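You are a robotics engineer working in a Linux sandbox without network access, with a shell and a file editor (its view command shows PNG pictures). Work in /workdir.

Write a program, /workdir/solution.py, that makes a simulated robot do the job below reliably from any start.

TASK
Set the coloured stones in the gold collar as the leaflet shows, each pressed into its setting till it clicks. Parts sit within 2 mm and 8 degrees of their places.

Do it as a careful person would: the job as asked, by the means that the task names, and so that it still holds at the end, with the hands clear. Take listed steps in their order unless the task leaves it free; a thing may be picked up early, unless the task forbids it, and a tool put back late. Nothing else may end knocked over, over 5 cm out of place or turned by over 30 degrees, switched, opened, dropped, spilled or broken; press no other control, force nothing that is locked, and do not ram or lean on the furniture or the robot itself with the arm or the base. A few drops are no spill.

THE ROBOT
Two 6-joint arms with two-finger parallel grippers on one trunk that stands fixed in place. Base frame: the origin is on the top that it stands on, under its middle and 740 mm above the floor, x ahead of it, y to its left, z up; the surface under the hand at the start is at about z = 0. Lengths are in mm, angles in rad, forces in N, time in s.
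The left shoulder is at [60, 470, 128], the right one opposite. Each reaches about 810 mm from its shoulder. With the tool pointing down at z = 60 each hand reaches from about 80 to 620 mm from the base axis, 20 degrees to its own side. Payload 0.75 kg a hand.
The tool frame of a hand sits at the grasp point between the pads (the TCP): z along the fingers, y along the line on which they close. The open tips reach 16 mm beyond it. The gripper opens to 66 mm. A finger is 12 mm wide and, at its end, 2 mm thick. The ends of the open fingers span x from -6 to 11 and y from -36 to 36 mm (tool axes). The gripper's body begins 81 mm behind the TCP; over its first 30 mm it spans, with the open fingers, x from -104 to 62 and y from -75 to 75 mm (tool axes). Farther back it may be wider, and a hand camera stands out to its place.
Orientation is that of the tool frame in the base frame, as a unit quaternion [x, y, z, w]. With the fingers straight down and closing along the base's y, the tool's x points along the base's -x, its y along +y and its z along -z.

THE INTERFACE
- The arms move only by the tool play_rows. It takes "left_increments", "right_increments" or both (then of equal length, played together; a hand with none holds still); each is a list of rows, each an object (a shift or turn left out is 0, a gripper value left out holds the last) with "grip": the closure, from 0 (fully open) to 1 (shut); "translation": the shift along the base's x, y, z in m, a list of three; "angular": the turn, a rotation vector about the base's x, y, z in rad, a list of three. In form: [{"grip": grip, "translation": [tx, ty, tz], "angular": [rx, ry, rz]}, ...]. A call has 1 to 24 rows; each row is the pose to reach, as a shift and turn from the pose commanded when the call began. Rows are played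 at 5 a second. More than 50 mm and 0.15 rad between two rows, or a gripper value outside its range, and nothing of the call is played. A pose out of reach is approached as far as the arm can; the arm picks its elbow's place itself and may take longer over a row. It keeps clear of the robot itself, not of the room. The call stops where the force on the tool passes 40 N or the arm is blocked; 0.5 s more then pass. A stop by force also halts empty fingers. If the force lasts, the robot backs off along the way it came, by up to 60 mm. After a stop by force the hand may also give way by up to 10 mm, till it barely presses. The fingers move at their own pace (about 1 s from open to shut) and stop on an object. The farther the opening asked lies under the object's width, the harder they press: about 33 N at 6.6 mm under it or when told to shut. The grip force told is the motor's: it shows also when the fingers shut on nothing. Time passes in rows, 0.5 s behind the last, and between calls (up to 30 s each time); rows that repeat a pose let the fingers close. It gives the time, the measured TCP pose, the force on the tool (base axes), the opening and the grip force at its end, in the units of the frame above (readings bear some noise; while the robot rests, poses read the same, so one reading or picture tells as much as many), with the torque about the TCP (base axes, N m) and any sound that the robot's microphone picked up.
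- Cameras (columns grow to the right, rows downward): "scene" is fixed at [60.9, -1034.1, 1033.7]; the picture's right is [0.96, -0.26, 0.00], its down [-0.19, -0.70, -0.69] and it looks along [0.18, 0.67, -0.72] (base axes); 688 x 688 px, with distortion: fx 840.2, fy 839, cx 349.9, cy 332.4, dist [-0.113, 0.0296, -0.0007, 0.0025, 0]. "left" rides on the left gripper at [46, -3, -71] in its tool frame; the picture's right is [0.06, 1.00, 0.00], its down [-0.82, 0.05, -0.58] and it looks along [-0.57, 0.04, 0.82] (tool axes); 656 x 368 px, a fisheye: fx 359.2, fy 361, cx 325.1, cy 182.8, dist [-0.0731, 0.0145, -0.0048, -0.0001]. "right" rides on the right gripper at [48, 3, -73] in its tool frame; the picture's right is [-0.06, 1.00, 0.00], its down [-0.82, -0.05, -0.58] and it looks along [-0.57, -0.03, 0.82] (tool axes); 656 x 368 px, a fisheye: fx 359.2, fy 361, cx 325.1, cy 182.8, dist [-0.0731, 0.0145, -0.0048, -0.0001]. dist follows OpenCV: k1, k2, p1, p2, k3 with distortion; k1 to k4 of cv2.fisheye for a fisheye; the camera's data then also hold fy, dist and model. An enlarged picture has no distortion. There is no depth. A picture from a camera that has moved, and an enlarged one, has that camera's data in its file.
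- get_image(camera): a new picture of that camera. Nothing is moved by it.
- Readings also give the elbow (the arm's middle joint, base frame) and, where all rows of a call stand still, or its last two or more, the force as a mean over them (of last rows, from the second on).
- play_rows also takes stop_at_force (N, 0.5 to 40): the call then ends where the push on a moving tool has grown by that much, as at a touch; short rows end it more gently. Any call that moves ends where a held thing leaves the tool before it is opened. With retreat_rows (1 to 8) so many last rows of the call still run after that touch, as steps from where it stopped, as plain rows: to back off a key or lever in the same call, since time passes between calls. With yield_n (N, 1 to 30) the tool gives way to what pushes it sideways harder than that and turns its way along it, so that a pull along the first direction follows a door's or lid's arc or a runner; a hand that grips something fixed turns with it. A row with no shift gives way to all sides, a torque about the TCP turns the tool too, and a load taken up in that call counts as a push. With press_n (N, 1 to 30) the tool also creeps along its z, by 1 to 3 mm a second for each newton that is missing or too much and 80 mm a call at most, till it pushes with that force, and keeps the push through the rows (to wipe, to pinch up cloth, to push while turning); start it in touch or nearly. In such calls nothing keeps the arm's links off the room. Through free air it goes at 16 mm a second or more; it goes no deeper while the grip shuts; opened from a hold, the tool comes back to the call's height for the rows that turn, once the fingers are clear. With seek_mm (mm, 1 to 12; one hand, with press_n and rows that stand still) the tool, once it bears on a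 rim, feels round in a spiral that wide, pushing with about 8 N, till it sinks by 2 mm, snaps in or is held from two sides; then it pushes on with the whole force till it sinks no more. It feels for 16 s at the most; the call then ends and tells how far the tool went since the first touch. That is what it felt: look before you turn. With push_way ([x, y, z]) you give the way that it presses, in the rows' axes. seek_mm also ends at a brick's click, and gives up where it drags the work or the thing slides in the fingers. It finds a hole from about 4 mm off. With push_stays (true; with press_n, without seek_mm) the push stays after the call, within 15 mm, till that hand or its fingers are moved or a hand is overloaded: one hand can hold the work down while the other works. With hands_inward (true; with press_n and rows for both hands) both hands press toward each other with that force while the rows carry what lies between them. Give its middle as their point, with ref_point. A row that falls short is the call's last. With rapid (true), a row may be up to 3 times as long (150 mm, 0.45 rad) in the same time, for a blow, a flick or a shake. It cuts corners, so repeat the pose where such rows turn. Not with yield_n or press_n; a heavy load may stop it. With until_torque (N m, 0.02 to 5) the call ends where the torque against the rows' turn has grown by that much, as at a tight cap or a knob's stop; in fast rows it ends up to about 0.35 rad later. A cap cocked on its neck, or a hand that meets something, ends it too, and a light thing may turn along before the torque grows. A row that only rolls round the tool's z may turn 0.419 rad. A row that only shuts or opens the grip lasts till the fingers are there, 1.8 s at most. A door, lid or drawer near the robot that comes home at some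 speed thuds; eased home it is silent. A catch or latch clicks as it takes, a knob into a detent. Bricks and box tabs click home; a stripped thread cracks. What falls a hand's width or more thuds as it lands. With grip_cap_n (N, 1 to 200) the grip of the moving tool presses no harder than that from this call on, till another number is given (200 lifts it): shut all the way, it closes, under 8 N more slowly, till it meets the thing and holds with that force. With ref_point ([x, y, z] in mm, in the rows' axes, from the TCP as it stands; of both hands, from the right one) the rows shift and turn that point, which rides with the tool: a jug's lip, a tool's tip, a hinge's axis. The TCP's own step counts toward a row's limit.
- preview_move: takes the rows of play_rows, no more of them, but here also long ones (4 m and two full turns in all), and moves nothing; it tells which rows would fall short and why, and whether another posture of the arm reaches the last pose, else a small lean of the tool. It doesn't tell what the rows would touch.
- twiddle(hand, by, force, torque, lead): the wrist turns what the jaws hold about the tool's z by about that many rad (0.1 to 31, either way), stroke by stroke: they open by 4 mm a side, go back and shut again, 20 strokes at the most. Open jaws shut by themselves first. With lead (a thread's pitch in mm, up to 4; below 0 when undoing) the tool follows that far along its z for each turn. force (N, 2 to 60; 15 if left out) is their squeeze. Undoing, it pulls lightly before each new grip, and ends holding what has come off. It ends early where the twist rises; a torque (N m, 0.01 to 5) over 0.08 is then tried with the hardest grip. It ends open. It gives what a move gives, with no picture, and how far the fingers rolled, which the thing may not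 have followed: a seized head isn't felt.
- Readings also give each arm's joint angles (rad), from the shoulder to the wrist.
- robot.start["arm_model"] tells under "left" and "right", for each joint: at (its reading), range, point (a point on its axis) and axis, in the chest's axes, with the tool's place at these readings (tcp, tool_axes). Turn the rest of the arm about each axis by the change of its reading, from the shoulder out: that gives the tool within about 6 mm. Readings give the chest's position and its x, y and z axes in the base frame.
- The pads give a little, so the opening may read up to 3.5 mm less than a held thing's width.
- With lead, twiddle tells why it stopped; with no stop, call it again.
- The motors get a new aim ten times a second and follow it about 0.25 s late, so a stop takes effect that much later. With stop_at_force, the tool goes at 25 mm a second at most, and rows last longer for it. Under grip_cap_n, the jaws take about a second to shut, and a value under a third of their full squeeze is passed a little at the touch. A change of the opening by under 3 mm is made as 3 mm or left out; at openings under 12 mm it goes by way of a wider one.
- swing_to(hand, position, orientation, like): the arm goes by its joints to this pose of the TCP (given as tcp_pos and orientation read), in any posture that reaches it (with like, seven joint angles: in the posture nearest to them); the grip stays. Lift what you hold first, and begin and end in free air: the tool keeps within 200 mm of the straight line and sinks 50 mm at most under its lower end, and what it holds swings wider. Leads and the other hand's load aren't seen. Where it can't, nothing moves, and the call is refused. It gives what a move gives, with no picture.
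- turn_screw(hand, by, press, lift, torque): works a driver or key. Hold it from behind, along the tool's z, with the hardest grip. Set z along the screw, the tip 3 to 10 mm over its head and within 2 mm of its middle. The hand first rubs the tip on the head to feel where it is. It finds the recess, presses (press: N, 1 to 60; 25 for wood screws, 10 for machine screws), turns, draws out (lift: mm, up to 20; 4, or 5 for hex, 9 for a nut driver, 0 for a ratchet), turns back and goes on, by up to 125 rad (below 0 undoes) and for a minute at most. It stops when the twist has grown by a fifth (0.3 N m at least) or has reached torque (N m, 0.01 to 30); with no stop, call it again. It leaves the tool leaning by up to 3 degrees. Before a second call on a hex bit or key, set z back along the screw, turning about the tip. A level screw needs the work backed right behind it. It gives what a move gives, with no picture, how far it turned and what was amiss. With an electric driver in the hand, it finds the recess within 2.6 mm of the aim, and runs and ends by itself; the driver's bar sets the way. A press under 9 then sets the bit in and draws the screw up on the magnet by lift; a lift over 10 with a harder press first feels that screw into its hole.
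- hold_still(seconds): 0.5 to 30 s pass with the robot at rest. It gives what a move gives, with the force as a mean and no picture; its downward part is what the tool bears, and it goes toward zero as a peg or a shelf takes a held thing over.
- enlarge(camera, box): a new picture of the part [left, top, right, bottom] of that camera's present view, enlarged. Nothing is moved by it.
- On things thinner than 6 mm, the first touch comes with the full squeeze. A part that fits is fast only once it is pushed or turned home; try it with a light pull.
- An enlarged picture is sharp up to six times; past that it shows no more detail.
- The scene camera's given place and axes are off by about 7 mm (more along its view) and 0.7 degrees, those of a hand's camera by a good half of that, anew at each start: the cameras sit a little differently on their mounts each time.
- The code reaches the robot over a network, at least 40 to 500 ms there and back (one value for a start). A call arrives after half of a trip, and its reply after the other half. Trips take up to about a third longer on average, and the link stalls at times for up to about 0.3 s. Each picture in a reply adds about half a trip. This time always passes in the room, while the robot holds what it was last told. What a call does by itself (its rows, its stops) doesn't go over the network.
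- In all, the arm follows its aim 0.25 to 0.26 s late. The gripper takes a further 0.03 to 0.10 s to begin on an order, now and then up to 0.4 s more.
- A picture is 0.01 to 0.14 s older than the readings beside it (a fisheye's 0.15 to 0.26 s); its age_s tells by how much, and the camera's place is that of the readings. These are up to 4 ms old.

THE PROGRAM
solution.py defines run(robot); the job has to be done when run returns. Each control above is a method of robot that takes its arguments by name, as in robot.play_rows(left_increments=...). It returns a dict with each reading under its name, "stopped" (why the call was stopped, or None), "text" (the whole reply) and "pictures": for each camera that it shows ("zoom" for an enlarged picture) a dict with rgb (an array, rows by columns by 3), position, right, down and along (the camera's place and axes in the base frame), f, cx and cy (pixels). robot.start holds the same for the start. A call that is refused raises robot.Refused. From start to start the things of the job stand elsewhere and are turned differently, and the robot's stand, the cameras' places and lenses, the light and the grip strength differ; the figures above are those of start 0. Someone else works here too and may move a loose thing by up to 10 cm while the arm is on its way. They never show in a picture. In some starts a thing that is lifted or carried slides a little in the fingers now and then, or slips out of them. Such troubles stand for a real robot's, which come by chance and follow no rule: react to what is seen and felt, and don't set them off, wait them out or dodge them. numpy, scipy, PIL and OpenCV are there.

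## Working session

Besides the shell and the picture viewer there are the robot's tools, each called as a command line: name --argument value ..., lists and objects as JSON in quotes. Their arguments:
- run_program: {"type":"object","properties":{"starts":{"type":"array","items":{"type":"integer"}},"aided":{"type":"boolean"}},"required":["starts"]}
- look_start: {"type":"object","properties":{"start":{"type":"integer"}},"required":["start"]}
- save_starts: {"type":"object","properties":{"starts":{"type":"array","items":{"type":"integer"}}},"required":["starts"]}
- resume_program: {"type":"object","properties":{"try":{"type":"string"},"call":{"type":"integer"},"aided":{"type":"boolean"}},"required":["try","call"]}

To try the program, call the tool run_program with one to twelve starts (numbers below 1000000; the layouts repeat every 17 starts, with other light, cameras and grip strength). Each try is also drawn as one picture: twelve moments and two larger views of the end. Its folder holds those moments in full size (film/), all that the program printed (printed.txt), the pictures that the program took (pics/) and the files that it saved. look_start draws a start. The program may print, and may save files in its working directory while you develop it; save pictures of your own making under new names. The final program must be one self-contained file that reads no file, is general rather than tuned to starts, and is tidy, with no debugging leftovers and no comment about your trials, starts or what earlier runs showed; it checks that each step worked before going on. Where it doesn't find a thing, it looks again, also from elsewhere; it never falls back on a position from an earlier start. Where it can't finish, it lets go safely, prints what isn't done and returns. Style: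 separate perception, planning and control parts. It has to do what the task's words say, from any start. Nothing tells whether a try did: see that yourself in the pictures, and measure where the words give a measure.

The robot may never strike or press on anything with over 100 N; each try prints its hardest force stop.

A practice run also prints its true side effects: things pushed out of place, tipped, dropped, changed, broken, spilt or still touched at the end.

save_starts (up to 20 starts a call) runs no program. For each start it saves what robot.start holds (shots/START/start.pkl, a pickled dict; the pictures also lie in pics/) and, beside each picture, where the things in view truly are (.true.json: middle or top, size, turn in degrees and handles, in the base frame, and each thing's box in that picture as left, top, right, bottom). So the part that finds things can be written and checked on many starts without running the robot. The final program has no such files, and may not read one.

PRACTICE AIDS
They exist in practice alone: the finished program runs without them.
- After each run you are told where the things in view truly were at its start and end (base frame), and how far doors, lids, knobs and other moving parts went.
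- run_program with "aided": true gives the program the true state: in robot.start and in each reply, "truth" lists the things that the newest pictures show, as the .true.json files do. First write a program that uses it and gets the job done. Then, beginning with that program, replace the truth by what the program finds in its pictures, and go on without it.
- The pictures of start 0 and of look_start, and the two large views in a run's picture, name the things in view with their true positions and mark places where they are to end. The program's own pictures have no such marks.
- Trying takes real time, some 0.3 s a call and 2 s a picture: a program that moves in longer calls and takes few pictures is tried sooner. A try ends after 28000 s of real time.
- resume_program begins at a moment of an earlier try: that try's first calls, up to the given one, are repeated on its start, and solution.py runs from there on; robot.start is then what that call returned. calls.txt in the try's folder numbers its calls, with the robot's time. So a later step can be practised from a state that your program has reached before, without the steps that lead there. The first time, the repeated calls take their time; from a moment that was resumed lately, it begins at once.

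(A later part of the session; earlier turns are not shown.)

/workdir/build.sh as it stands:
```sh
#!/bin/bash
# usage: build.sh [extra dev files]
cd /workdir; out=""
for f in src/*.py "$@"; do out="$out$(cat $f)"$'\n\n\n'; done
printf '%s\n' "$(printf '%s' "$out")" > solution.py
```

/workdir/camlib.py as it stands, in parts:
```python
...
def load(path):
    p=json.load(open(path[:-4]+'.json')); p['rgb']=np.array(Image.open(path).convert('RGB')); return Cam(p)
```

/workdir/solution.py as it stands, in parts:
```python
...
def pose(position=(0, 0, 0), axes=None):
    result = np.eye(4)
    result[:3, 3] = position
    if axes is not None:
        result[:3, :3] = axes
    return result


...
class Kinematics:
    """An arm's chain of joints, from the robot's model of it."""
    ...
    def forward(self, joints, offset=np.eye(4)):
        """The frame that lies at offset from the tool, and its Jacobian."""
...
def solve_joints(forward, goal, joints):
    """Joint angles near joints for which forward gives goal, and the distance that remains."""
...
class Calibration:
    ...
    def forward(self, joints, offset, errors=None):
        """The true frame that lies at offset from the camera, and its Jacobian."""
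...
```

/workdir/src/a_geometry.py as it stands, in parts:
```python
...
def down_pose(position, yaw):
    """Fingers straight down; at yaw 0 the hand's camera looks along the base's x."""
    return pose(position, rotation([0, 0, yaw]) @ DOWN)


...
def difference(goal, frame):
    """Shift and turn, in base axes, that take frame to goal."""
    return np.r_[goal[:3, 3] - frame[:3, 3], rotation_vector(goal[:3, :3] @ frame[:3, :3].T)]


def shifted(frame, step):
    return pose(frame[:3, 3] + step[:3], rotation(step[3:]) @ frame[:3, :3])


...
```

```bash
cd /workdir && cat src/c_perception.py
```

```text
# ---------------------------------------------------------------------------
# Perception
# ---------------------------------------------------------------------------

class View:
    """A picture with its lens. given is the camera's pose as the robot tells it."""

    def __init__(self, picture):
        self.rgb = np.asarray(picture["rgb"])[..., :3].astype(np.float32)
        axes = np.array([picture["right"], picture["down"], picture["along"]]).T
        self.given = pose(picture["position"], orthonormal(axes))
        self.camera = self.given
        self.focal = np.array([picture["f"], picture.get("fy", picture["f"])], float)
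        self.centre = np.array([picture["cx"], picture["cy"]], float)
        self.size = np.array(self.rgb.shape[1::-1])
        self.model = picture.get("model")
        self.dist = np.asarray(picture.get("dist", []), float)

    def project(self, points):
        """Pixels of points that are given in the camera's frame."""
        flat = points[..., :2] / np.maximum(points[..., 2:], 1e-3)
        if self.model == "fisheye":
            radius = np.linalg.norm(flat, axis=-1, keepdims=True) + 1e-12
            angle = np.arctan(radius)
            bend = 1 + sum(k * angle ** (2 * i + 2) for i, k in enumerate(self.dist[:4]))
            flat = flat * angle * bend / radius
        elif self.dist.any():
            k1, k2, p1, p2, k3 = self.dist
            x, y = flat[..., 0], flat[..., 1]
            r2 = np.minimum(x * x + y * y, 1.5)
            bend = 1 + k1 * r2 + k2 * r2 ** 2 + k3 * r2 ** 3
            flat = np.stack([x * bend + 2 * p1 * x * y + p2 * (r2 + 2 * x * x),
                             y * bend + p1 * (r2 + 2 * y * y) + 2 * p2 * x * y], axis=-1)
        return flat * self.focal + self.centre

    def pixels(self, points):
        """Pixels of points that are given in the base frame."""
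        return self.project(transform(inverse(self.camera), points))

    def on_plane(self, pixel, height):
        """The point at this height that a pixel of an undistorted picture shows."""
        ray = self.camera[:3, :3] @ np.r_[(pixel - self.centre) / self.focal, 1]
        return self.camera[:3, 3] + ray * (height - self.camera[2, 3]) / min(ray[2], -1e-3)

    def shows(self, pixels, margin=3):
        return ((pixels > margin) & (pixels < self.size - 1 - margin)).all(axis=-1)

    def from_above(self, middle, half_size, height, step):
        """The plane at this height as a map (rows along x, columns along y), and its points."""
        span = np.arange(-half_size, half_size + step / 2, step)
        x, y = np.meshgrid(middle[0] + span, middle[1] + span, indexing="ij")
        points = np.stack([x, y, np.full_like(x, height)], axis=-1)
        pixels = np.clip(self.pixels(points), -10, 5000).astype(np.float32)
        return cv2.remap(self.rgb, pixels[..., 0], pixels[..., 1], cv2.INTER_LINEAR), points


def smooth(image, sigma=0.8):
    return cv2.GaussianBlur(np.ascontiguousarray(image, np.float32), (0, 0), sigma)


def sample(image, pixels):
    return map_coordinates(image, [pixels[..., 1], pixels[..., 0]], order=1, mode="nearest")


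def image_normals(view, to_camera, points, tangents, outward):
    """Unit normals, in the picture, of edges with these tangents."""
    pixels = view.project(transform(to_camera, points))
    along = unit(view.project(transform(to_camera, points + 0.1 * tangents)) - pixels)
    normals = np.c_[-along[:, 1], along[:, 0]]
    beside = view.project(transform(to_camera, points + 0.1 * outward)) - pixels
    return normals * np.sign((beside * normals).sum(axis=1, keepdims=True))


def falling_edges(image, pixels, normals, width, least):
    """Where the image falls most steeply along each normal, and whether that is a clear edge."""
    offsets = np.arange(-width - 1, width + 1.01, 0.5)
    profiles = sample(image, pixels[:, None] + normals[:, None] * offsets[None, :, None])
    slope = -2 * np.gradient(profiles, axis=1)
    peak = np.clip(slope.argmax(axis=1), 1, len(offsets) - 2)
    before, at, after = (slope[np.arange(len(peak)), peak + i] for i in (-1, 0, 1))
    offset = offsets[peak] + 0.25 * (before - after) / np.minimum(before - 2 * at + after, -1e-6)
    clear = (at > least) & (np.abs(offset) < width)
    return pixels + normals * np.where(clear, offset, 0)[:, None], clear


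@dataclass
class Fit:
    frame: np.ndarray
    matched: int
    share: float
    covariance: np.ndarray


def fit_frame(view, start, spread, measure, widths, expected=None, pivot=(0, 0, 0)):
    """Fit a thing's frame to its edges in a picture.

    measure(to_camera, width) gives points on the thing's edges, their normals in the picture, the
    pixels at which the edges were found and which of them are clear. spread tells how far the
    frame may lie from expected: shifts of the pivot and turns about it, in base axes.
    """
    frame = start
    expected = start if expected is None else expected
    to_view = inverse(view.camera)
    at_pivot = pose(pivot)
    prior = np.diag(np.asarray(spread, float) ** -2.0)
    for width in widths:
        points, normals, found, clear = measure(to_view @ frame, width)
        total = len(points)
        points, normals, found = points[clear], normals[clear], found[clear]
        scale = max(width / 5, 0.5)
        for _ in range(5):
            placed = transform(frame, points)
            seen = transform(to_view, placed)
            error = ((view.project(seen) - found) * normals).sum(axis=1)
            gain = normals * view.focal / seen[:, 2:]
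            by_shift = np.c_[gain, -(gain * seen[:, :2]).sum(axis=1) / seen[:, 2]] @ to_view[:3, :3]
            jacobian = np.c_[by_shift, np.cross(placed - transform(frame, pivot), by_shift)]
            weight = 1 / (1 + (error / scale) ** 2) ** 2 / (2 * scale) ** 2
            information = jacobian.T @ (jacobian * weight[:, None]) + prior
            pull = prior @ difference(expected @ at_pivot, frame @ at_pivot)
            step = np.linalg.solve(information, pull - jacobian.T @ (weight * error))
            frame = shifted(frame @ at_pivot, step) @ inverse(at_pivot)
    matched = int((np.abs(error) < max(1.0, widths[-1] / 2.5)).sum())
    return Fit(frame, matched, matched / max(total, 1), np.linalg.inv(information))


# --- Fingers (the grip frame has the tool's axes and lies midway between the fingers' ends) ---

TIP_IN_TOOL = np.array([9.0, 0.0, 16.0])


def finger_corners(opening, side, length):
    """Corners of a finger's outline as its hand's camera sees it, from the back round the end."""
    near = np.array([5.05, side * (opening + 0.25) / 2, 0])
    outer, far = near + [0, side * 1.45, 0], near - [10.1, 0, 0]
    return np.array([outer + length * np.array([0.203, side * 0.416, -1]), outer, near, far,
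                     far + length * np.array([-0.173, 0, -1])])


def finger_mask(view, grip, opening):
    """The pixels that the fingers cover, with a margin."""
    mask = np.zeros(view.rgb.shape[:2], np.uint8)
    to_camera = inverse(view.camera) @ grip
    for side in (-1, 1):
        corners = finger_corners(opening, side, 60)
        closing = [corners[-1] + [0, side * 150, 0], corners[0] + [0, side * 150, 0]]
        outline = view.project(transform(to_camera, np.vstack([corners, closing])))
        cv2.fillPoly(mask, [np.clip(outline, -20000, 20000).astype(np.int32)], 1)
    size = 2 * int(0.008 * view.focal[0]) + 3
    return cv2.dilate(mask, np.ones((size, size), np.uint8))


def fit_fingers(view, grip, opening):
    """Find the grip frame near grip by the dark fingers' outlines."""
    points, tangents = [], []
    for side in (-1, 1):
        corners = finger_corners(opening, side, 22)
        for a, b, count in zip(corners, corners[1:], (24, 2, 16, 24)):
            points.append(a + (b - a) * np.linspace(0, 1, count + 2)[1:-1, None])
            tangents.append(np.tile(side * unit(b - a), (count, 1)))
    points, tangents = np.vstack(points), np.vstack(tangents)
    darkness = -np.log(smooth(view.rgb.max(axis=2)) + 30)

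    def outline(to_camera):
        pixels = view.project(transform(to_camera, points))
        along = unit(view.project(transform(to_camera, points + 0.1 * tangents)) - pixels)
        return pixels, np.c_[-along[:, 1], along[:, 0]]

    def measure(to_camera, width):
        pixels, normals = outline(to_camera)
        found, clear = falling_edges(darkness, pixels, normals, width, 0.04)
        return points, normals, found, clear & view.shows(pixels)

    pixels, normals = outline(inverse(view.camera) @ grip)
    reach = np.arange(-0.14, 0.14, 0.005) * view.focal[0]
    shifts = np.stack(np.meshgrid(reach, reach), axis=-1).reshape(-1, 1, 2)
    contrast = (sample(darkness, pixels + shifts - 8 * normals)
                - sample(darkness, pixels + shifts + 8 * normals))
    shift = shifts[np.clip(contrast, -0.3, 0.3).mean(axis=1).argmax(), 0]
    depth = (inverse(view.camera) @ grip)[2, 3]
    start = pose(view.camera[:3, :3] @ np.r_[shift * depth / view.focal, 0]) @ grip
    return fit_frame(view, start, [6, 6, 6, 0.003, 0.003, 0.007], measure, (20, 12, 6, 3, 3), grip)


# --- Collar ---

def goldness(rgb):
    red, green, blue = np.moveaxis(rgb, -1, 0)
    return np.clip(7 * ((np.minimum(red, 1.35 * green) - blue) / (rgb.sum(axis=-1) + 40) - 0.08), 0, 1)


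def find_collar(view, middle, reach, yaws, glare=0.0):
    """The collar's rough frame, by matching its shape on a map of the view, and the match (0 to 1).

    glare is how much washed-out pixels count as gold.
    """
    step, half = 2.0, 140.0
    top, points = view.from_above(middle, reach + half, COLLAR_TOP, step)
    gold = np.maximum(goldness(top), glare * (top.min(axis=2) > 200)).astype(np.float32)
    span = np.arange(-half, half + 1, step)
    x, y = np.meshgrid(span, span, indexing="ij")
    radius = np.hypot(x, y)
    best = (-1.0, None)
    for yaw in yaws:
        angle = wrap(np.arctan2(y, -x) + yaw)
        edge = collar_radius(angle)
        plate = (np.abs(angle) < 1.45) & (radius > NECK_RADIUS) & (radius < edge)
        around = (np.abs(angle) < 1.45) & (radius > NECK_RADIUS - 25) & (radius < edge + 14) & ~plate
        template = (plate / plate.sum() - around / around.sum()).astype(np.float32)
        _, score, _, (column, row) = cv2.minMaxLoc(cv2.matchTemplate(gold, template, cv2.TM_CCORR))
        if score > best[0]:
            best = (score, level_pose(points[row + len(span) // 2, column + len(span) // 2], yaw))
    return best[1], best[0]


def plate_edges():
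    """Points, tangents and outward directions along the plate's outer and inner edge."""
    half = np.r_[np.arange(0.3, 59, 0.6), np.arange(67, 80, 0.5)]
    outer, inner = np.radians(np.r_[-half, half]), np.radians(np.arange(-80, 80.1, 1.2))
    rim, neck = collar_point(collar_radius(outer), outer), collar_point(NECK_RADIUS, inner)
    ahead = np.vstack([collar_point(collar_radius(outer + 1e-3), outer + 1e-3),
                       collar_point(NECK_RADIUS, inner + 1e-3)])
    points = np.vstack([rim, neck])
    return points, unit(ahead - points), unit(np.vstack([rim, -neck]))


def bezel_edges(settings):
    """Points, tangents and inward directions along the top of the bezels' chamfers."""
    parts = [(np.zeros((0, 3)),) * 3]
    for setting in settings:
        ring = setting.shape.outline(36, 0.95 if setting.shape is SQUARE else 1.1)
        points = transform(setting.local, np.c_[ring, np.full(len(ring), BEZEL_HEIGHT)])
        parts.append((points, unit(np.roll(points, 1, axis=0) - np.roll(points, -1, axis=0)),
                      unit(points.mean(axis=0) - points)))
    return [np.vstack(part) for part in zip(*parts)]


def cover_stones(mask, view, frames_and_shapes):
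    """Add to a mask the pixels that these stones cover, with a margin."""
    for frame, shape in frames_and_shapes:
        grown = (shape.body - [0, 0, 6]) * 1.2 + [0, 0, 6]
        pixels = np.clip(view.pixels(transform(frame, grown)), -20000, 20000)
        cv2.fillConvexPoly(mask, cv2.convexHull(pixels.astype(np.int32)), 1)


def fit_collar(view, start, spread, widths, hidden, empty_settings, pivot, expected=None):
    """Fit the collar's frame to the plate's outline and, once close, to the empty bezels."""
    plate = smooth(2 * view.rgb[..., 0] - view.rgb[..., 2], 0.7)
    shade = smooth(np.log(view.rgb[..., 1] + 10), 0.6)
    outline, bezels = plate_edges(), bezel_edges(empty_settings)

    def measure(to_camera, width):
        groups = [(outline, plate, 7.0, 0.45)] + [(bezels, shade, 0.04, 0.0)] * (width <= 4)
        parts = []
        for (points, tangents, outward), image, least, bloom in groups:
            normals = image_normals(view, to_camera, points, tangents, outward)
            pixels = view.project(transform(to_camera, points))
            usable = view.shows(pixels) & (sample(hidden, pixels) == 0)
            pixels, normals = pixels[usable], normals[usable]
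            found, clear = falling_edges(image, pixels, normals, width, least)
            clear &= sample(hidden, found) == 0
            parts.append((points[usable], normals, found - bloom * normals, clear))
        return [np.concatenate(part) for part in zip(*parts)]

    return fit_frame(view, start, spread, measure, widths, expected, pivot)


# --- Stones ---

HUES = {"red": (0, 16), "yellow": (49, 13), "green": (112, 32), "teal": (178, 20), "blue": (226, 22)}
TINTS = {"red": (1, -0.6, -0.4), "yellow": (0.5, 0.5, -1), "green": (-0.4, 1, -0.6),
         "teal": (-1, 0.5, 0.5), "blue": (-0.7, -0.3, 1), "white": (0.1, 0.1, 0.8)}


def colour_masks(rgb, stone_size):
    """For each colour the pixels that have it; stone_size is a stone's width in pixels."""
    hue, saturation, value = np.moveaxis(cv2.cvtColor(smooth(rgb) / 255, cv2.COLOR_RGB2HSV), -1, 0)
    masks = {colour: (np.abs(wrap(hue - middle, 360)) < spread) & (saturation > 0.48) & (value > 0.16)
             for colour, (middle, spread) in HUES.items()}
    size = 2 * int(stone_size) + 1
    ground = cv2.morphologyEx(value, cv2.MORPH_OPEN, np.ones((size, size), np.uint8))
    masks["white"] = (saturation < 0.25) & (value > 1.45 * ground + 0.03)
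    return masks


def blobs(mask, stone_size):
    """Middles and areas of the patches in a mask that are thick enough for a stone."""
    def disc(share):
        size = 2 * max(int(share * stone_size / 2), 1) + 1
        return cv2.getStructuringElement(cv2.MORPH_ELLIPSE, (size, size))

    mask = cv2.morphologyEx(mask.astype(np.uint8), cv2.MORPH_CLOSE, disc(0.15))
    contours, _ = cv2.findContours(mask, cv2.RETR_CCOMP, cv2.CHAIN_APPROX_SIMPLE)
    for contour in contours:
        if cv2.contourArea(contour) < stone_size ** 2:
            cv2.drawContours(mask, [contour], -1, 1, -1)
    mask = cv2.morphologyEx(mask, cv2.MORPH_OPEN, disc(0.4))
    _, _, stats, middles = cv2.connectedComponentsWithStats(mask)
    return list(zip(middles[1:], stats[1:, cv2.CC_STAT_AREA]))


def silhouette(view, to_camera, shape, count=64):
    """Evenly spaced points on a stone's outline in a picture, their pixels and outward normals."""
    pixels = view.project(transform(to_camera, shape.body))
    hull = cv2.convexHull(pixels.astype(np.float32), returnPoints=False)[:, 0]
    hull = np.r_[hull, hull[0]]
    length = np.r_[0, np.cumsum(np.linalg.norm(np.diff(pixels[hull], axis=0), axis=1))]
    stations = np.arange(count) * length[-1] / count
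    points = np.stack([np.interp(stations, length, axis) for axis in shape.body[hull].T], axis=1)
    pixels = view.project(transform(to_camera, points))
    along = unit(np.roll(pixels, 1, axis=0) - np.roll(pixels, -1, axis=0))
    normals = np.c_[-along[:, 1], along[:, 0]]
    return points, pixels, normals * np.sign(((pixels - pixels.mean(axis=0)) * normals).sum())


def tint_image(view, colour):
    return smooth(view.rgb @ np.array(TINTS[colour], np.float32), max(0.8, view.focal[0] / 1500))


def fit_stone(view, tint, shape, start, spread, search, hidden, expected=None):
    """Fit a stone's frame to its outline, which is sought up to search mm from that of start."""
    def measure(to_camera, width):
        points, pixels, normals = silhouette(view, to_camera, shape)
        usable = view.shows(pixels) & (sample(hidden, pixels) == 0)
        found, clear = falling_edges(tint, pixels[usable], normals[usable], width, 2.0)
        return points[usable], normals[usable], found, clear

    per_mm = view.focal[0] / (inverse(view.camera) @ start)[2, 3]
    widths = [max(mm * per_mm, 3.0) for mm in (search, search / 2, search / 4, 0.4, 0.3)]
    return fit_frame(view, start, spread, measure, widths, expected, (0, 0, STONE_HEIGHT / 2))
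```

```bash
cd /workdir && cat src/d_arm.py && cat exlib.py && cat tmp/t2.py && cat mont.py
```

```text
# ---------------------------------------------------------------------------
# Control
# ---------------------------------------------------------------------------

class Kinematics:
    """An arm's chain of joints, from the robot's model of it."""

    def __init__(self, start, side):
        model = start["arm_model"][side]
        self.used = [i for i, axis in enumerate(model["axis"]) if np.linalg.norm(axis) > 0.5]
        chest = pose(start["chest position"], orthonormal(np.array(start["chest axes"]).T))
        self.home = np.array(model["at"], float)[self.used]
        self.limits = np.array(model["range"], float)[self.used]
        self.points = transform(chest, np.array(model["point"])[self.used])
        self.axes = unit(np.array(model["axis"], float)[self.used]) @ chest[:3, :3].T
        self.tool = chest @ pose(model["tcp"], orthonormal(np.array(model["tool_axes"]).T))

    def forward(self, joints, offset=np.eye(4)):
        """The frame that lies at offset from the tool, and its Jacobian."""
        moved, axes, points = np.eye(4), [], []
        for axis, point, turn in zip(self.axes, self.points, joints - self.home):
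            axes.append(moved[:3, :3] @ axis)
            points.append(transform(moved, point))
            turned = rotation(axis * turn)
            moved = moved @ pose(point - turned @ point, turned)
        frame = moved @ self.tool @ offset
        axes = np.array(axes)
        return frame, np.vstack([np.cross(axes, frame[:3, 3] - points).T, axes.T])


def solve_joints(forward, goal, joints):
    """Joint angles near joints for which forward gives goal, and the distance that remains."""
    weight = np.r_[1, 1, 1, 200, 200, 200]
    for _ in range(60):
        frame, jacobian = forward(joints)
        error, jacobian = weight * difference(goal, frame), weight[:, None] * jacobian
        if np.abs(error).max() < 0.005:
            break
        step = np.linalg.solve(jacobian.T @ jacobian + 4 * np.eye(6), jacobian.T @ error)
        joints = joints + step * min(1, 0.3 / np.abs(step).max())
    return joints, float(np.linalg.norm(error))


class Calibration:
    """How an arm's true grip frame and camera follow from its joint readings.

    The errors are: the joints' zeros (6), the arm's place (3), the camera's turn (3) and shift
    (3) on the hand, and the sag of shoulder and elbow per 100 mm of lever (2).
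    """

    SPREAD = np.r_[0.02, 0.02, 0.02, 0.04, 0.04, 0.05, [12] * 3, [0.008] * 3, [5] * 3, 0.002, 0.002]

    def __init__(self, kinematics, given_camera):
        self.kinematics = kinematics
        self.mount = inverse(kinematics.tool) @ given_camera
        self.grip_in_camera = inverse(self.mount) @ pose(TIP_IN_TOOL)
        self.errors = np.zeros(len(self.SPREAD))
        self.sightings = []

    def joints_of(self, given_camera, near):
        return solve_joints(lambda q: self.kinematics.forward(q, self.mount), given_camera, near)[0]

    def forward(self, joints, offset, errors=None):
        """The true frame that lies at offset from the camera, and its Jacobian."""
        errors = self.errors if errors is None else errors
        levers = self.kinematics.forward(joints)[1][2, 1:3]
        joints = joints + errors[:6] + np.r_[0, -levers / 100 * errors[15:], 0, 0, 0]
        mount = self.mount @ step_pose(np.r_[errors[12:15], errors[9:12]])
        frame, jacobian = self.kinematics.forward(joints, mount @ offset)
        return pose(errors[6:9]) @ frame, jacobian

    def camera(self, joints):
        return self.forward(joints, np.eye(4))[0]

    def add(self, joints, point, seen):
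        """Take in that the frame at offset point from the camera truly lay at seen."""
        self.sightings.append((joints, point, seen))
        noise = np.r_[0.6, 0.6, 0.6, 0.004, 0.004, 0.004]

        def residuals(errors):
            misses = [difference(seen, self.forward(joints, point, errors)[0]) / noise
                      for joints, point, seen in self.sightings]
            return np.concatenate(misses + [errors / self.SPREAD])

        self.errors = least_squares(residuals, self.errors, x_scale=self.SPREAD, loss="soft_l1",
                                    f_scale=3, max_nfev=12).x
import numpy as np, json, pickle
from scipy.spatial.transform import Rotation as Rot
DOWN=np.diag([-1.,1,-1])
def down(yaw): return Rot.from_euler('z',yaw,degrees=True).as_matrix()@DOWN
LOG=[]
class Arm:
    def __init__(s,robot,side):
        s.robot=robot;s.side=side;s.r=robot.start
        s.p=s.pos.copy();s.R=s.rot.copy()
    @property
    def pos(s): return np.array(s.r[s.side+'_tcp_pos'])
    @property
    def rot(s): return Rot.from_quat(s.r[s.side+'_orientation']).as_matrix()
    @property
    def force(s): return np.array(s.r[s.side+'_contact_force'])
    def play(s,poses,grip=None,**kw):
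        rows=[]
        for p,R in poses:
            row={'translation':((p-s.p)/1000).tolist(),'angular':Rot.from_matrix(R@s.R.T).as_rotvec().tolist()}
            if grip is not None: row['grip']=grip
            rows.append(row)
        s.r=s.robot.play_rows(**{s.side+'_increments':rows},**kw)
        s.p,s.R=poses[-1][0].copy(),poses[-1][1].copy()
        return s.r
    def go(s,p,R=None,step=30,hold=2,**kw):
        p=np.array(p,float); R=s.R if R is None else R
        rv=Rot.from_matrix(R@s.R.T).as_rotvec()
        n=int(max(1,np.ceil(np.linalg.norm(p-s.p)/step),np.ceil(np.linalg.norm(rv)/0.14)))
        P=[(s.p+(p-s.p)*k/n,Rot.from_rotvec(rv*k/n).as_matrix()@s.R) for k in range(1,n+1)]+[(p,R)]*hold
        for i in range(0,len(P),24): s.play(P[i:i+24],**kw)
        return s.r
    def show(s,tag=''):
        print(tag,'cmd',s.p.round(1),'err',(s.pos-s.p).round(1),'rot',np.degrees(Rot.from_matrix(s.rot@s.R.T).as_rotvec()).round(2),'F',s.force,'open',s.r[s.side+'_opening'],s.r[s.side+'_grasp_force'],'q',s.r[s.side+'_joint angles'],s.r['stopped'],{k:v for k,v in s.r.items() if k not in BASE})
    def pic(s,tag,box=None):
        r=s.robot.get_image(camera=s.side) if box is None else s.robot.enlarge(camera=s.side,box=box)
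        p=list(r['pictures'].values())[0]
        LOG.append(dict(tag=tag,side=s.side,pic=p,read={k:v for k,v in s.r.items() if k!='pictures'},cmd=(s.p.copy(),s.R.copy()),truth=r.get('truth')))
        return p
BASE={'stopped','text','time','truth','pictures','chest position','chest axes','arm_model'}|{f'{a}_{b}' for a in('left','right') for b in ('tcp_pos','orientation','contact_force','ft_torque','opening','grasp_force','joint angles','elbow')}|{f"{a} joints allow a turn about the tool's z of" for a in ('left','right')}
def dump(): pickle.dump(LOG,open('log.pkl','wb'))
exec(open('/workdir/solution.py').read())
import pickle,time
np.set_printoptions(suppress=True,linewidth=200,precision=2)
for s in range(17):
    st=pickle.load(open(f'shots/{s}/start.pkl','rb')); v=View(st['pictures']['scene']); t=time.time()
    f,sc=find_collar(v,(300,0),330,np.radians(np.arange(-180,180,6))); 
    f2,sc2=find_collar(v,f[:2,3],10,yaw_of(f)+np.radians(np.arange(-5,6,1))); print(s,f2[:3,3],np.degrees(yaw_of(f2)).round(1),round(sc2,2),round(time.time()-t,1),end=' | ')
st=pickle.load(open('shots/2/start.pkl','rb')); K=Kinematics(st,'right'); C=Calibration(K,View(st['pictures']['right']).given)
settings=[Setting(c,s,r,np.radians(a)) for c,s,r,A in LEAFLET for a in A]
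L=pickle.load(open('runs/004_start2/log.pkl','rb')); collar=level_pose([310,-70,20],0)
print()
for i in (1,3,5,7,9,11,13,15,17,19,21,23,25):
    l=L[i]; v=View(l['pic']); q=C.joints_of(v.given,np.array(l['read']['right_joint angles'])[K.used]); v.camera=C.camera(q)
    grip=v.camera@C.grip_in_camera
    ff=fit_fingers(v,grip,l['read']['right_opening']); 
    if i==1: C.grip_in_camera=inverse(v.camera)@ff.frame; grip=ff.frame
    print(i,'fing',(C.mount@inverse(v.camera)@ff.frame)[:3,3],round(ff.share,2),end=' ')
    if i<5: print(); continue
    hid=finger_mask(v,grip,l['read']['right_opening']); piv=(-85,0,0)
    f,sc=find_collar(v,collar[:2,3],40,np.radians(np.arange(-10,11,2)),0.8)
    fit=fit_collar(v,f,[10,10,10,.06,.06,.06],(20,14,8,4,3,2),hid,settings,piv)
    P=pose(piv); print(round(sc,2),'miss',difference(fit.frame@P,collar@P)*[1,1,1,57,57,57],fit.matched,round(fit.share,2),np.sqrt(np.diag(fit.covariance))*[1,1,1,57,57,57])
    C.add(q,inverse(v.camera)@fit.frame@P,collar@P)
print(C.errors/C.SPREAD)
for q,p,s in C.sightings: print(difference(s,C.forward(q,p)[0])*[1,1,1,57,57,57])
import sys
from PIL import Image, ImageDraw
def mont(files,out,cols=3,size=None):
    ims=[Image.open(f).convert('RGB') for f in files]
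    if size: ims=[i.resize((size,int(i.height*size/i.width)),Image.LANCZOS) for i in ims]
    w=max(i.width for i in ims);h=max(i.height for i in ims)
    W=Image.new('RGB',(w*min(cols,len(ims)),h*((len(ims)+cols-1)//cols)))
    for k,(i,f) in enumerate(zip(ims,files)):
        ImageDraw.Draw(i).text((4,4),f.split('/')[-1],fill=(255,0,255))
        W.paste(i,(w*(k%cols),h*(k//cols)))
    W.save(out)
if __name__=='__main__':
    mont(sys.argv[4:],sys.argv[1],int(sys.argv[2]),int(sys.argv[3]) or None)
```

View /workdir/start0/pics/000_scene.png

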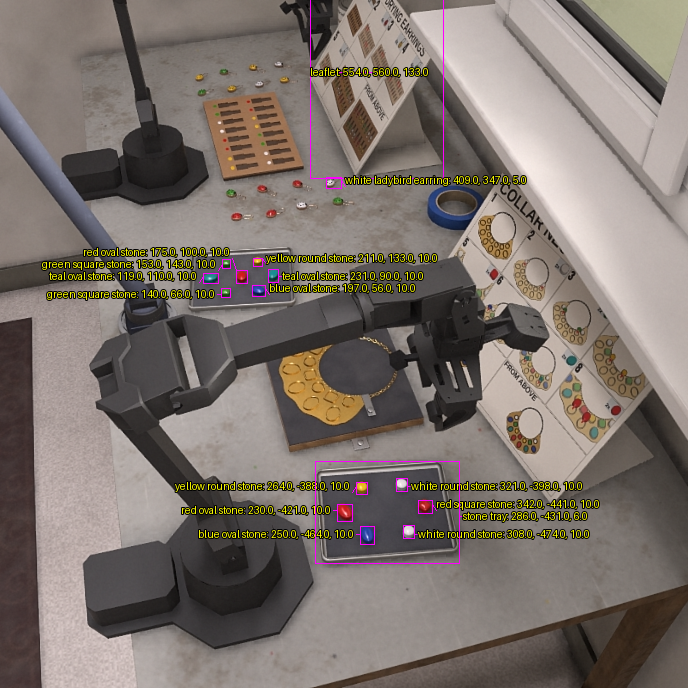

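```bash
cd /workdir && ls runs runs/004_start2 runs/005_start2 runs/006_start2 && ls shots/2 shots/2/pics && python -c "
import json
d=json.load(open('shots/2/pics/000_scene.true.json'))
for t in (d if isinstance(d,list) else d.get('things',d)): print(t)
" | cut -c1-250 | head -40
```

```text
runs:
002_start3
003_start2
004_start2
005_start2
006_start2

runs/004_start2:
calls.txt
film
film.png
log.pkl
pics
printed.txt
solution.py

runs/005_start2:
calls.txt
film
film.png
log.pkl
pics
printed.txt
solution.py

runs/006_start2:
D.pkl
calls.txt
film
film.png
pics
printed.txt
solution.py
shots/2:
pics
start.pkl

shots/2/pics:
000_left.json
000_left.png
000_left.true.json
000_right.json
000_right.png
000_right.true.json
000_scene.json
000_scene.png
000_scene.true.json
{'name': 'white round stone', 'centre': [338.0, -325.0, 10.0], 'size': [16.0, 16.0, 12.0], 'yaw': -94.0, 'tilt': 0, 'foot_top_z': [4.0, 16.0], 'box': [386, 315, 396, 325]}
{'name': 'green square stone', 'centre': [259.0, 216.0, 10.0], 'size': [16.0, 16.0, 12.0], 'yaw': 121.0, 'tilt': 0, 'foot_top_z': [4.0, 16.0], 'box': [163, 541, 179, 558]}
{'name': 'yellow round stone', 'centre': [309.0, 246.0, 10.0], 'size': [16.0, 16.0, 12.0], 'yaw': 58.0, 'tilt': 0, 'foot_top_z': [4.0, 16.0], 'box': [117, 536, 131, 551]}
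{'name': 'red square stone', 'centre': [357.0, -369.0, 10.0], 'size': [16.0, 16.0, 12.0], 'yaw': -60.0, 'tilt': 0, 'foot_top_z': [4.0, 16.0], 'box': [392, 300, 403, 309]}
{'name': 'yellow round stone', 'centre': [282.0, -312.0, 10.0], 'size': [16.0, 16.0, 12.0], 'yaw': -24.0, 'tilt': 0, 'foot_top_z': [4.0, 16.0], 'box': [410, 332, 421, 342]}
{'name': 'green square stone', 'centre': [299.0, 149.0, 10.0], 'size': [16.0, 16.0, 12.0], 'yaw': 116.0, 'tilt': 0, 'foot_top_z': [4.0, 16.0], 'box': [183, 494, 198, 508]}
{'name': 'white round stone', 'centre': [321.0, -401.0, 10.0], 'size': [16.0, 16.0, 12.0], 'yaw': 59.0, 'tilt': 0, 'foot_top_z': [4.0, 16.0], 'box': [422, 299, 431, 308]}
{'name': 'blue oval stone', 'centre': [348.0, 178.0, 10.0], 'size': [18.0, 25.0, 12.0], 'yaw': 93.0, 'tilt': 0, 'foot_top_z': [4.0, 16.0], 'box': [136, 487, 155, 503]}
{'name': 'teal oval stone', 'centre': [353.0, 226.0, 10.0], 'size': [18.0, 25.0, 12.0], 'yaw': 11.0, 'tilt': 0, 'foot_top_z': [4.0, 16.0], 'box': [104, 506, 123, 526]}
{'name': 'red oval stone', 'centre': [304.0, 197.0, 10.0], 'size': [18.0, 25.0, 12.0], 'yaw': 29.0, 'tilt': 0, 'foot_top_z': [4.0, 16.0], 'box': [149, 512, 166, 531]}
{'name': 'red oval stone', 'centre': [246.0, -344.0, 10.0], 'size': [18.0, 25.0, 12.0], 'yaw': 19.0, 'tilt': 0, 'foot_top_z': [4.0, 16.0], 'box': [440, 329, 452, 342]}
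{'name': 'teal oval stone', 'centre': [255.0, 168.0, 10.0], 'size': [18.0, 25.0, 12.0], 'yaw': -48.0, 'tilt': 0, 'foot_top_z': [4.0, 16.0], 'box': [193, 519, 214, 535]}
{'name': 'blue oval stone', 'centre': [265.0, -388.0, 10.0], 'size': [18.0, 25.0, 12.0], 'yaw': -3.0, 'tilt': 0, 'foot_top_z': [4.0, 16.0], 'box': [444, 313, 458, 325]}
{'name': 'white ladybird earring', 'centre': [409.0, 447.0, 5.0], 'size': [18.0, 44.0, 10.0], 'yaw': -48.0, 'tilt': 0, 'foot_top_z': [0.0, 10.0]}
{'name': 'red ladybird earring', 'centre': [344.0, 446.0, 5.0], 'size': [18.0, 44.0, 10.0], 'yaw': -132.0, 'tilt': 0, 'foot_top_z': [0.0, 10.0]}
{'name': 'green ladybird earring', 'centre': [412.0, 373.0, 5.0], 'size': [18.0, 44.0, 10.0], 'yaw': -109.0, 'tilt': 0, 'foot_top_z': [0.0, 10.0]}
```

```bash
cd /workdir && cat ex3.py | head -70; cat kin.py; python -c "
import pickle
D=pickle.load(open('runs/006_start2/D.pkl','rb')); print(type(D),len(D)); print(D[0] if isinstance(D,list) else D.keys())
"; head -c 1500 runs/006_start2/calls.txt
```

```text
def run(robot):
    a=Arm(robot,'right'); K=Kin(robot.start,'right'); D=[]
    a.go([280,-300,200],down(0)); a.go([245,-70,120],down(0)); a.go([245,-70,80],down(0))
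    q0=K.ik(a.p,a.R,np.array(a.r['right_joint angles'])[K.k])
    def rec(tag,qc): D.append((tag,qc.copy(),{k:v for k,v in a.r.items() if k not in('pictures','truth','text')}))
    def cmd(qc,tag,n=2):
        a.play([K.fk(qc)]*n); rec(tag,qc)
    for k in range(3):
        a.r=robot.hold_still(seconds=4); rec('hold',q0)
    for j,step in ((0,3),(1,6),(2,5),(3,6),(4,4),(5,6)):
        for s in [1,2,3,4,5,'h',4,3,2,1,0,-1,-2,-3,-4,-5,'h',-4,-3,-2,-1,0,1,2,0]:
            if s=='h':
                a.r=robot.hold_still(seconds=3); rec(f'{j}h',qc); continue
            qc=q0.copy(); qc[j]+=s*step*1e-3; cmd(qc,str(j))
    pickle.dump(D,open('D.pkl','wb'))
import numpy as np
from scipy.spatial.transform import Rotation as Rot
class Kin:
    def __init__(s,start,side):
        m=start['arm_model'][side]; k=[i for i in range(7) if np.linalg.norm(m['axis'][i])>0.5]; s.k=k
        c=np.array(start['chest position'])
        s.q0=np.array(m['at'])[k]; s.pt=np.array(m['point'])[k]+c; s.ax=np.array(m['axis'])[k]; s.ax/=np.linalg.norm(s.ax,axis=1)[:,None]
        s.p0=np.array(m['tcp'])+c; u,_,vt=np.linalg.svd(np.array(m['tool_axes']).T); s.R0=u@vt
    def fk(s,q,jac=False):
        R=np.eye(3);t=np.zeros(3);A=[];P=[]
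        for i in range(6):
            A.append(R@s.ax[i]);P.append(R@s.pt[i]+t)
            r=Rot.from_rotvec(s.ax[i]*(q[i]-s.q0[i])).as_matrix()
            t=R@(s.pt[i]-r@s.pt[i])+t;R=R@r
        p=R@s.p0+t;R=R@s.R0
        if not jac: return p,R
        A=np.array(A);P=np.array(P)
        return p,R,np.vstack([np.cross(A,p-P).T,A.T])
    def ik(s,p,R,q):
        q=np.array(q,float)
        for _ in range(30):
            pp,RR,J=s.fk(q,True); e=np.r_[p-pp,Rot.from_matrix(R@RR.T).as_rotvec()]
            d=np.linalg.solve(J,e); q+=d*min(1,0.3/np.abs(d).max())
            if np.abs(d).max()<1e-7:break
        return q
<class 'list'> 153
('hold', array([1.13710011e+00, 3.58780126e-01, 1.58185984e+00, 5.78875565e-04,
       1.20140564e+00, 1.13601459e+00]), {'stopped': None, 'time': 12.2, 'left_tcp_pos': [395.1, 469.6, 204.6], 'left_orientation': [0.0, 1.0, 0.003, -0.003], 'left_contact_force': [0.7, -0.2, 1.0], 'left_mean force': [1.15, 0.53, 0.33], 'left_ft_torque': [-0.01, 0.04, 0.01], 'left_opening': 65.9, 'left_grasp_force': 0.1, 'left_joint angles': [0.003, -0.072, 0.0, 1.733, -0.005, 1.489, 0.002], 'left_elbow': [98.0, 470.1, 432.0], 'right_tcp_pos': [244.7, -71.8, 81.1], 'right_orientation': [0.001, 1.0, -0.003, 0.003], 'right_contact_force': [0.4, 0.1, 4.2], 'right_mean force': [0.63, 0.24, 3.55], 'right_ft_torque': [-0.09, 0.14, -0.01], 'right_opening': 65.9, 'right_grasp_force': 0.1, 'right_joint angles': [1.14, 0.354, 0.0, 1.585, -0.009, 1.206, 1.145], 'right_elbow': [127.1, -325.1, 389.0], 'chest position': [-0.2, 0.0, 128.1], 'chest axes': [[1.0, 0.0, 0.0], [0.0, 1.0, 0.0], [0.0, 0.0, 1.0]]})
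1 2.7 s play_rows
2 5.8 s play_rows
3 7.4 s play_rows
4 12.2 s hold_still
5 17.0 s hold_still
6 21.8 s hold_still
7 23.0 s play_rows
8 24.2 s play_rows
9 25.5 s play_rows
10 26.8 s play_rows
11 28.0 s play_rows
12 31.8 s hold_still
13 33.0 s play_rows
14 34.2 s play_rows
15 35.4 s play_rows
16 36.6 s play_rows
17 37.9 s play_rows
18 39.2 s play_rows
19 40.4 s play_rows
20 41.6 s play_rows
21 42.8 s play_rows
22 44.0 s play_rows
23 47.8 s hold_still
24 49.0 s play_rows
25 50.2 s play_rows
26 51.5 s play_rows
27 52.6 s play_rows
28 53.9 s play_rows
29 55.1 s play_rows
30 56.3 s play_rows
31 57.5 s play_rows
32 58.7 s play_rows
33 59.9 s play_rows
34 61.1 s play_rows
35 62.4 s play_rows
36 63.6 s play_rows
37 67.4 s hold_still
38 68.6 s play_rows
39 69.8 s play_rows
40 71.0 s play_rows
41 72.3 s play_rows
42 73.5 s play_rows
43 74.7 s play_rows
44 75.9 s play_rows
45 77.2 s play_rows
46 78.4 s play_rows
47 79.6 s play_rows
48 83.4 s hold_still
49 84.7 s play_rows
50 85.9 s play_rows
51 87.1 s play_rows
52 88.3 s play_rows
53 89.5 s play_rows
54 90.8 s play_rows
55 92.0 s play_rows
56 93.2 s play_rows
57 94.4 s play_rows
58 95.6 s play_rows
59 96.8 s play_rows
60 98.0 s play_rows
61 99.3 s play_rows
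62 103.1 s hold_still
63 104.3 s play_rows
64 105.6 s play_rows
65 106.8 s play_rows
66 108.0 s play_rows
67 109.2 s play_rows
68 110.4 s play_rows
69 111.6 s play_rows
70 112.8 s play_rows
71 114.0 s play_rows
72 115.2 s play_rows
73 119.1 s hold_still
74 120.3 s play_rows
75 121.5 s
```

```bash
cd /workdir && cat > tmp/t3.py <<'E'
exec(open('/workdir/solution.py').read())
import pickle
np.set_printoptions(suppress=True,linewidth=200,precision=2)
st=pickle.load(open('shots/2/start.pkl','rb')); K=Kinematics(st,'right')
D=pickle.load(open('runs/006_start2/D.pkl','rb'))
rows=[]
for tag,qc,r in D:
    P=pose(r['right_tcp_pos'],Rotation.from_quat(r['right_orientation']).as_matrix())
    qr=np.array(r['right_joint angles'])[K.used]
    q,_=solve_joints(K.forward,P,qr)
    J=K.forward(q)[1]; w=np.r_[np.array(r.get('right_mean force',r['right_contact_force']))/1000,r['right_ft_torque']]
    rows.append((tag,(q-qc)*1e3,J.T@w,(q-qr)*1e3,(qc-D[0][1])*1e3))
for j in range(6):
    X=np.array([r[1][j] for r in rows if r[0][0]==str(j)]); Y=np.array([r[2][j] for r in rows if r[0][0]==str(j)])
    p=np.polyfit(X,Y,1); print(j,'kp',round(p[0]*1e3,1),'zero at',round(-p[1]/p[0],1),'res',np.std(Y-np.polyval(p,X)).round(3))
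    print('  cmd',np.array([r[4][j] for r in rows if r[0][0]==str(j)]).round(0).astype(int))
    print('  q  ',np.array([r[4][j]+r[1][j] for r in rows if r[0][0]==str(j)]).round(1))
    print('  tau',Y)
print(np.std([r[3] for r in rows],axis=0),np.mean([r[3] for r in rows],axis=0))
print(K.points,K.axes,K.limits,K.tool,K.home)
for k,v in st.items():
    if k not in('pictures','arm_model','text','truth'): print(k,v)
E
python tmp/t3.py
```

```text
0 kp 30.0 zero at 6.3 res 0.242
  cmd [  3   6   9  12  15  15  12   9   6   3   0  -3  -6  -9 -12 -15 -15 -12  -9  -6  -3   0   3   6   0]
  q   [ 4.3 10.3 12.9 15.1 20.1 20.7 20.7 20.6 16.4 14.3 11.9  9.   5.8  3.2  0.3 -4.2 -4.9 -4.9 -4.9 -0.8  0.9  4.9  6.7 10.8 10.8]
  tau [ 0.36 -0.17  0.14 -0.31  0.27 -0.15  0.11 -0.02  0.1   0.28  0.47  0.31  0.29 -0.01  0.38  0.12  0.17  0.11  0.08 -0.02 -0.39 -0.2   0.05 -0.66 -0.29]
1 kp 38.7 zero at 5.7 res 0.64
  cmd [  6  12  18  24  30  30  24  18  12   6   0  -6 -12 -18 -24 -30 -30 -24 -18 -12  -6   0   6  12   0]
  q   [ 4.5  5.4 11.3 12.6 19.1 18.9 20.6 21.1 20.8 21.6 21.9 20.6 20.2 19.1 13.4  3.4 -0.5 -0.6 -1.1 -1.7 -1.5 -0.5  0.1  5.9  6.2]
  tau [ 0.48 -0.56  0.25 -1.09 -0.56 -0.62  0.86  0.68  0.15  1.29  0.37  2.06  0.59  1.53  1.92  0.34  0.5   0.35 -0.36 -0.2  -0.75 -0.42 -1.36 -0.83 -0.73]
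2 kp 306.4 zero at 3.2 res 1.402
  cmd [  5  10  15  20  25  25  20  15  10   5   0  -5 -10 -15 -20 -25 -25 -20 -15 -10  -5   0   5  10   0]
  q   [  4.3  11.9  12.6  23.8  27.7  30.2  30.4  29.   18.1  14.   11.9   4.1  -1.7  -9.8  -8.9 -19.4 -20.  -17.6 -15.3 -10.5  -7.4  -1.6   1.7  11.6   8.6]
  tau [ 1.06 -2.55 -1.02 -1.99 -1.15 -0.73  1.54  2.23  3.31  2.93  2.25  3.1   2.75  1.76  2.98  2.69  2.02 -2.05 -1.08 -2.02  0.32 -2.07 -1.98 -2.24  0.04]
3 kp 21.2 zero at -13.8 res 0.072
  cmd [  6  12  18  24  30  30  24  18  12   6   0  -6 -12 -18 -24 -30 -30 -24 -18 -12  -6   0   6  12   0]
  q   [ -7.7  -0.1  -0.1   5.6  13.2  13.2  13.2   1.7   1.7  -7.9  -7.9 -17.5 -16.7 -29.1 -29.1 -38.7 -38.7 -38.7 -31.1 -24.3 -17.6 -17.6 -13.6  -6.  -17.5]
  tau [-0.04  0.07 -0.08 -0.08 -0.11 -0.06 -0.05 -0.03  0.1   0.    0.12  0.22  0.23  0.09  0.14  0.09  0.07  0.03  0.02 -0.05  0.06 -0.16 -0.29 -0.01  0.07]
4 kp 45.3 zero at 3.4 res 0.476
  cmd [  4   8  12  16  20  20  16  12   8   4   0  -4  -8 -12 -16 -20 -20 -16 -12  -8  -4   0   4   8   0]
  q   [ 3.  12.8 10.5 20.2 21.  21.9 23.2 21.  21.3 13.9  8.7  8.9  2.2  2.2 -7.7 -9.7 -9.8 -9.8 -8.9 -9.1  2.4  3.4  3.9  8.9  6.3]
  tau [-0.36  0.19  0.08  0.88  0.83  0.27  1.29  0.45  0.96  0.07  0.42  0.32  0.29  0.12 -0.05 -0.05 -0.06  0.14 -0.03 -1.    0.07 -0.68 -0.79 -0.1  -0.32]
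5 kp 3.3 zero at 13.1 res 0.024
  cmd [  6  12  18  24  30  30  24  18  12   6   0  -6 -12 -18 -24 -30 -30 -24 -18 -12  -6   0   6  12   0]
  q   [ 14.   20.8  33.   33.   37.8  37.3  37.   33.1  33.1  25.1  16.   10.    4.7  -1.3  -5.2 -13.3 -13.4 -13.4  -7.4  -1.3   6.6  10.3  17.   22.9  18.8]
  tau [ 0.02 -0.03 -0.    0.03 -0.02 -0.01 -0.01  0.05  0.02  0.   -0.01  0.02  0.02  0.04  0.    0.04  0.02  0.01 -0.04 -0.01 -0.04 -0.05 -0.05  0.    0.02]
[0.68 0.84 1.13 1.09 1.1  1.24] [-0.41  0.17 -0.41 -0.23 -0.34 -0.38]
[[  59.71 -470.01   80.1 ]
 [  59.71 -470.01  128.1 ]
 [  57.41 -469.91  434.  ]
 [ 247.71 -474.55  495.5 ]
 [ 342.8  -476.87  526.2 ]
 [ 341.8  -476.67  421.5 ]] [[ 0.    0.    1.  ]
 [ 0.02  1.    0.  ]
 [ 0.02  1.    0.  ]
 [ 0.95 -0.02  0.31]
 [ 0.02  1.    0.  ]
 [-0.01  0.   -1.  ]] [[-3.05  3.05]
 [-1.82  1.22]
 [ 0.03  3.11]
 [-3.05  3.05]
 [-1.83  2.2 ]
 [-3.05  3.05]] [[  -1.      0.     -0.01  341.  ]
 [   0.      1.      0.   -476.47]
 [   0.01    0.     -1.    326.5 ]
 [   0.      0.      0.      1.  ]] [-0.02 -0.2   1.46  0.    1.89 -0.02]
stopped None
time 0.0
left_tcp_pos [395.4, 469.6, 204.7]
left_orientation [0.0, 1.0, 0.001, -0.004]
left_contact_force [0.9, -0.3, -0.5]
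left_ft_torque [0.01, 0.03, -0.01]
left_opening 65.9
left_grasp_force 0.0
left_joint angles [0.002, -0.07, 0.0, 1.731, -0.002, 1.489, 0.002]
left_elbow [97.9, 469.9, 431.2]
right_tcp_pos [341.1, -476.6, 326.3]
right_orientation [0.0, 1.0, 0.001, -0.004]
right_contact_force [-0.3, -0.3, 0.3]
right_ft_torque [-0.02, -0.01, 0.0]
right_opening 65.9
right_grasp_force 0.1
right_joint angles [-0.024, -0.204, 0.0, 1.463, 0.002, 1.892, -0.024]
right_elbow [58.0, -470.0, 434.0]
chest position [-0.2, 0.0, 128.1]
chest axes [[1.0, -0.0002, 0.0], [0.0002, 1.0, 0.0], [0.0, 0.0, 1.0]]
```

```bash
cd /workdir && cat > ex4.py <<'E'
import pickle
np.set_printoptions(suppress=True,linewidth=200,precision=2)
class J:
    def __init__(s,robot,side):
        s.robot=robot;s.side=side;s.K=Kinematics(robot.start,side);s.take(robot.start);s.aim=s.q.copy()
    def take(s,r):
        s.r=r;s.P=pose(r[s.side+'_tcp_pos'],Rotation.from_quat(r[s.side+'_orientation']).as_matrix())
        s.q=solve_joints(s.K.forward,s.P,np.array(r[s.side+'_joint angles'])[s.K.used])[0]
    def play(s,Q,**kw):
        A=s.K.forward(s.aim)[0];rows=[]
        for q in Q:
            d=difference(s.K.forward(q)[0],A);rows.append({'translation':(d[:3]/1000).tolist(),'angular':d[3:].tolist()})
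        s.take(s.robot.play_rows(**{s.side+'_increments':rows},**kw));s.aim=Q[-1].copy()
    def go(s,G):
        A=s.K.forward(s.aim)[0];d=difference(G,A);n=int(max(np.linalg.norm(d[:3])/30,np.linalg.norm(d[3:])/.12))+1
        Q=[];q=s.aim
        for k in range(1,n+1):
            q=solve_joints(s.K.forward,shifted(A,d*k/n),q)[0];Q.append(q)
        s.play(Q)
def run(robot):
    a=J(robot,'right');rng=np.random.default_rng(0)
    a.go(down_pose([280,-300,200],0));a.go(down_pose([245,-70,120],0));a.go(down_pose([245,-70,70],0))
    q0=a.aim.copy();Jac=a.K.forward(q0)[1];print(Jac)
    for name,kick,prof in (('fast',[20,55,30,25,-30,25],[1,1,0,0]),('mid',[20,55,30,25,-30,25],[1,1,.5,0,0]),('slow',[20,55,30,25,-30,25],[1,1,.6,.4,.2,0,0]),
                    ('short',[20,55,30,25,-30,25],[1,0]),('big',[30,70,45,40,-45,40],[1,1,.6,.3,0,0]),
                    ('3j fast',[18,55,30,0,0,0],[1,1,0,0]),('3j slow',[18,55,30,0,0,0],[1,1,.6,.4,.2,0,0]),('2j',[18,0,30,0,0,0],[1,1,.5,0,0])):
        kick=np.array(kick)*1e-3;E=[];Eq=[]
        for i in range(9):
            g=q0+rng.normal(size=6)*2e-3*(kick!=0)
            a.play([g-kick*p for p in prof]);E.append(a.P[:3,3]-a.K.forward(g)[0][:3,3]);Eq.append((a.q-g)*1e3)
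        E=np.array(E)[1:];Eq=np.array(Eq)[1:];p=a.P[:3,3].copy();a.take(robot.hold_still(seconds=2))
        print(name,'pos',E.mean(0),E.std(0),'q',Eq.mean(0).round(1),Eq.std(0).round(1),'creep',a.P[:3,3]-p)
E
./build.sh ex4.py
```

```text
(no output)
```

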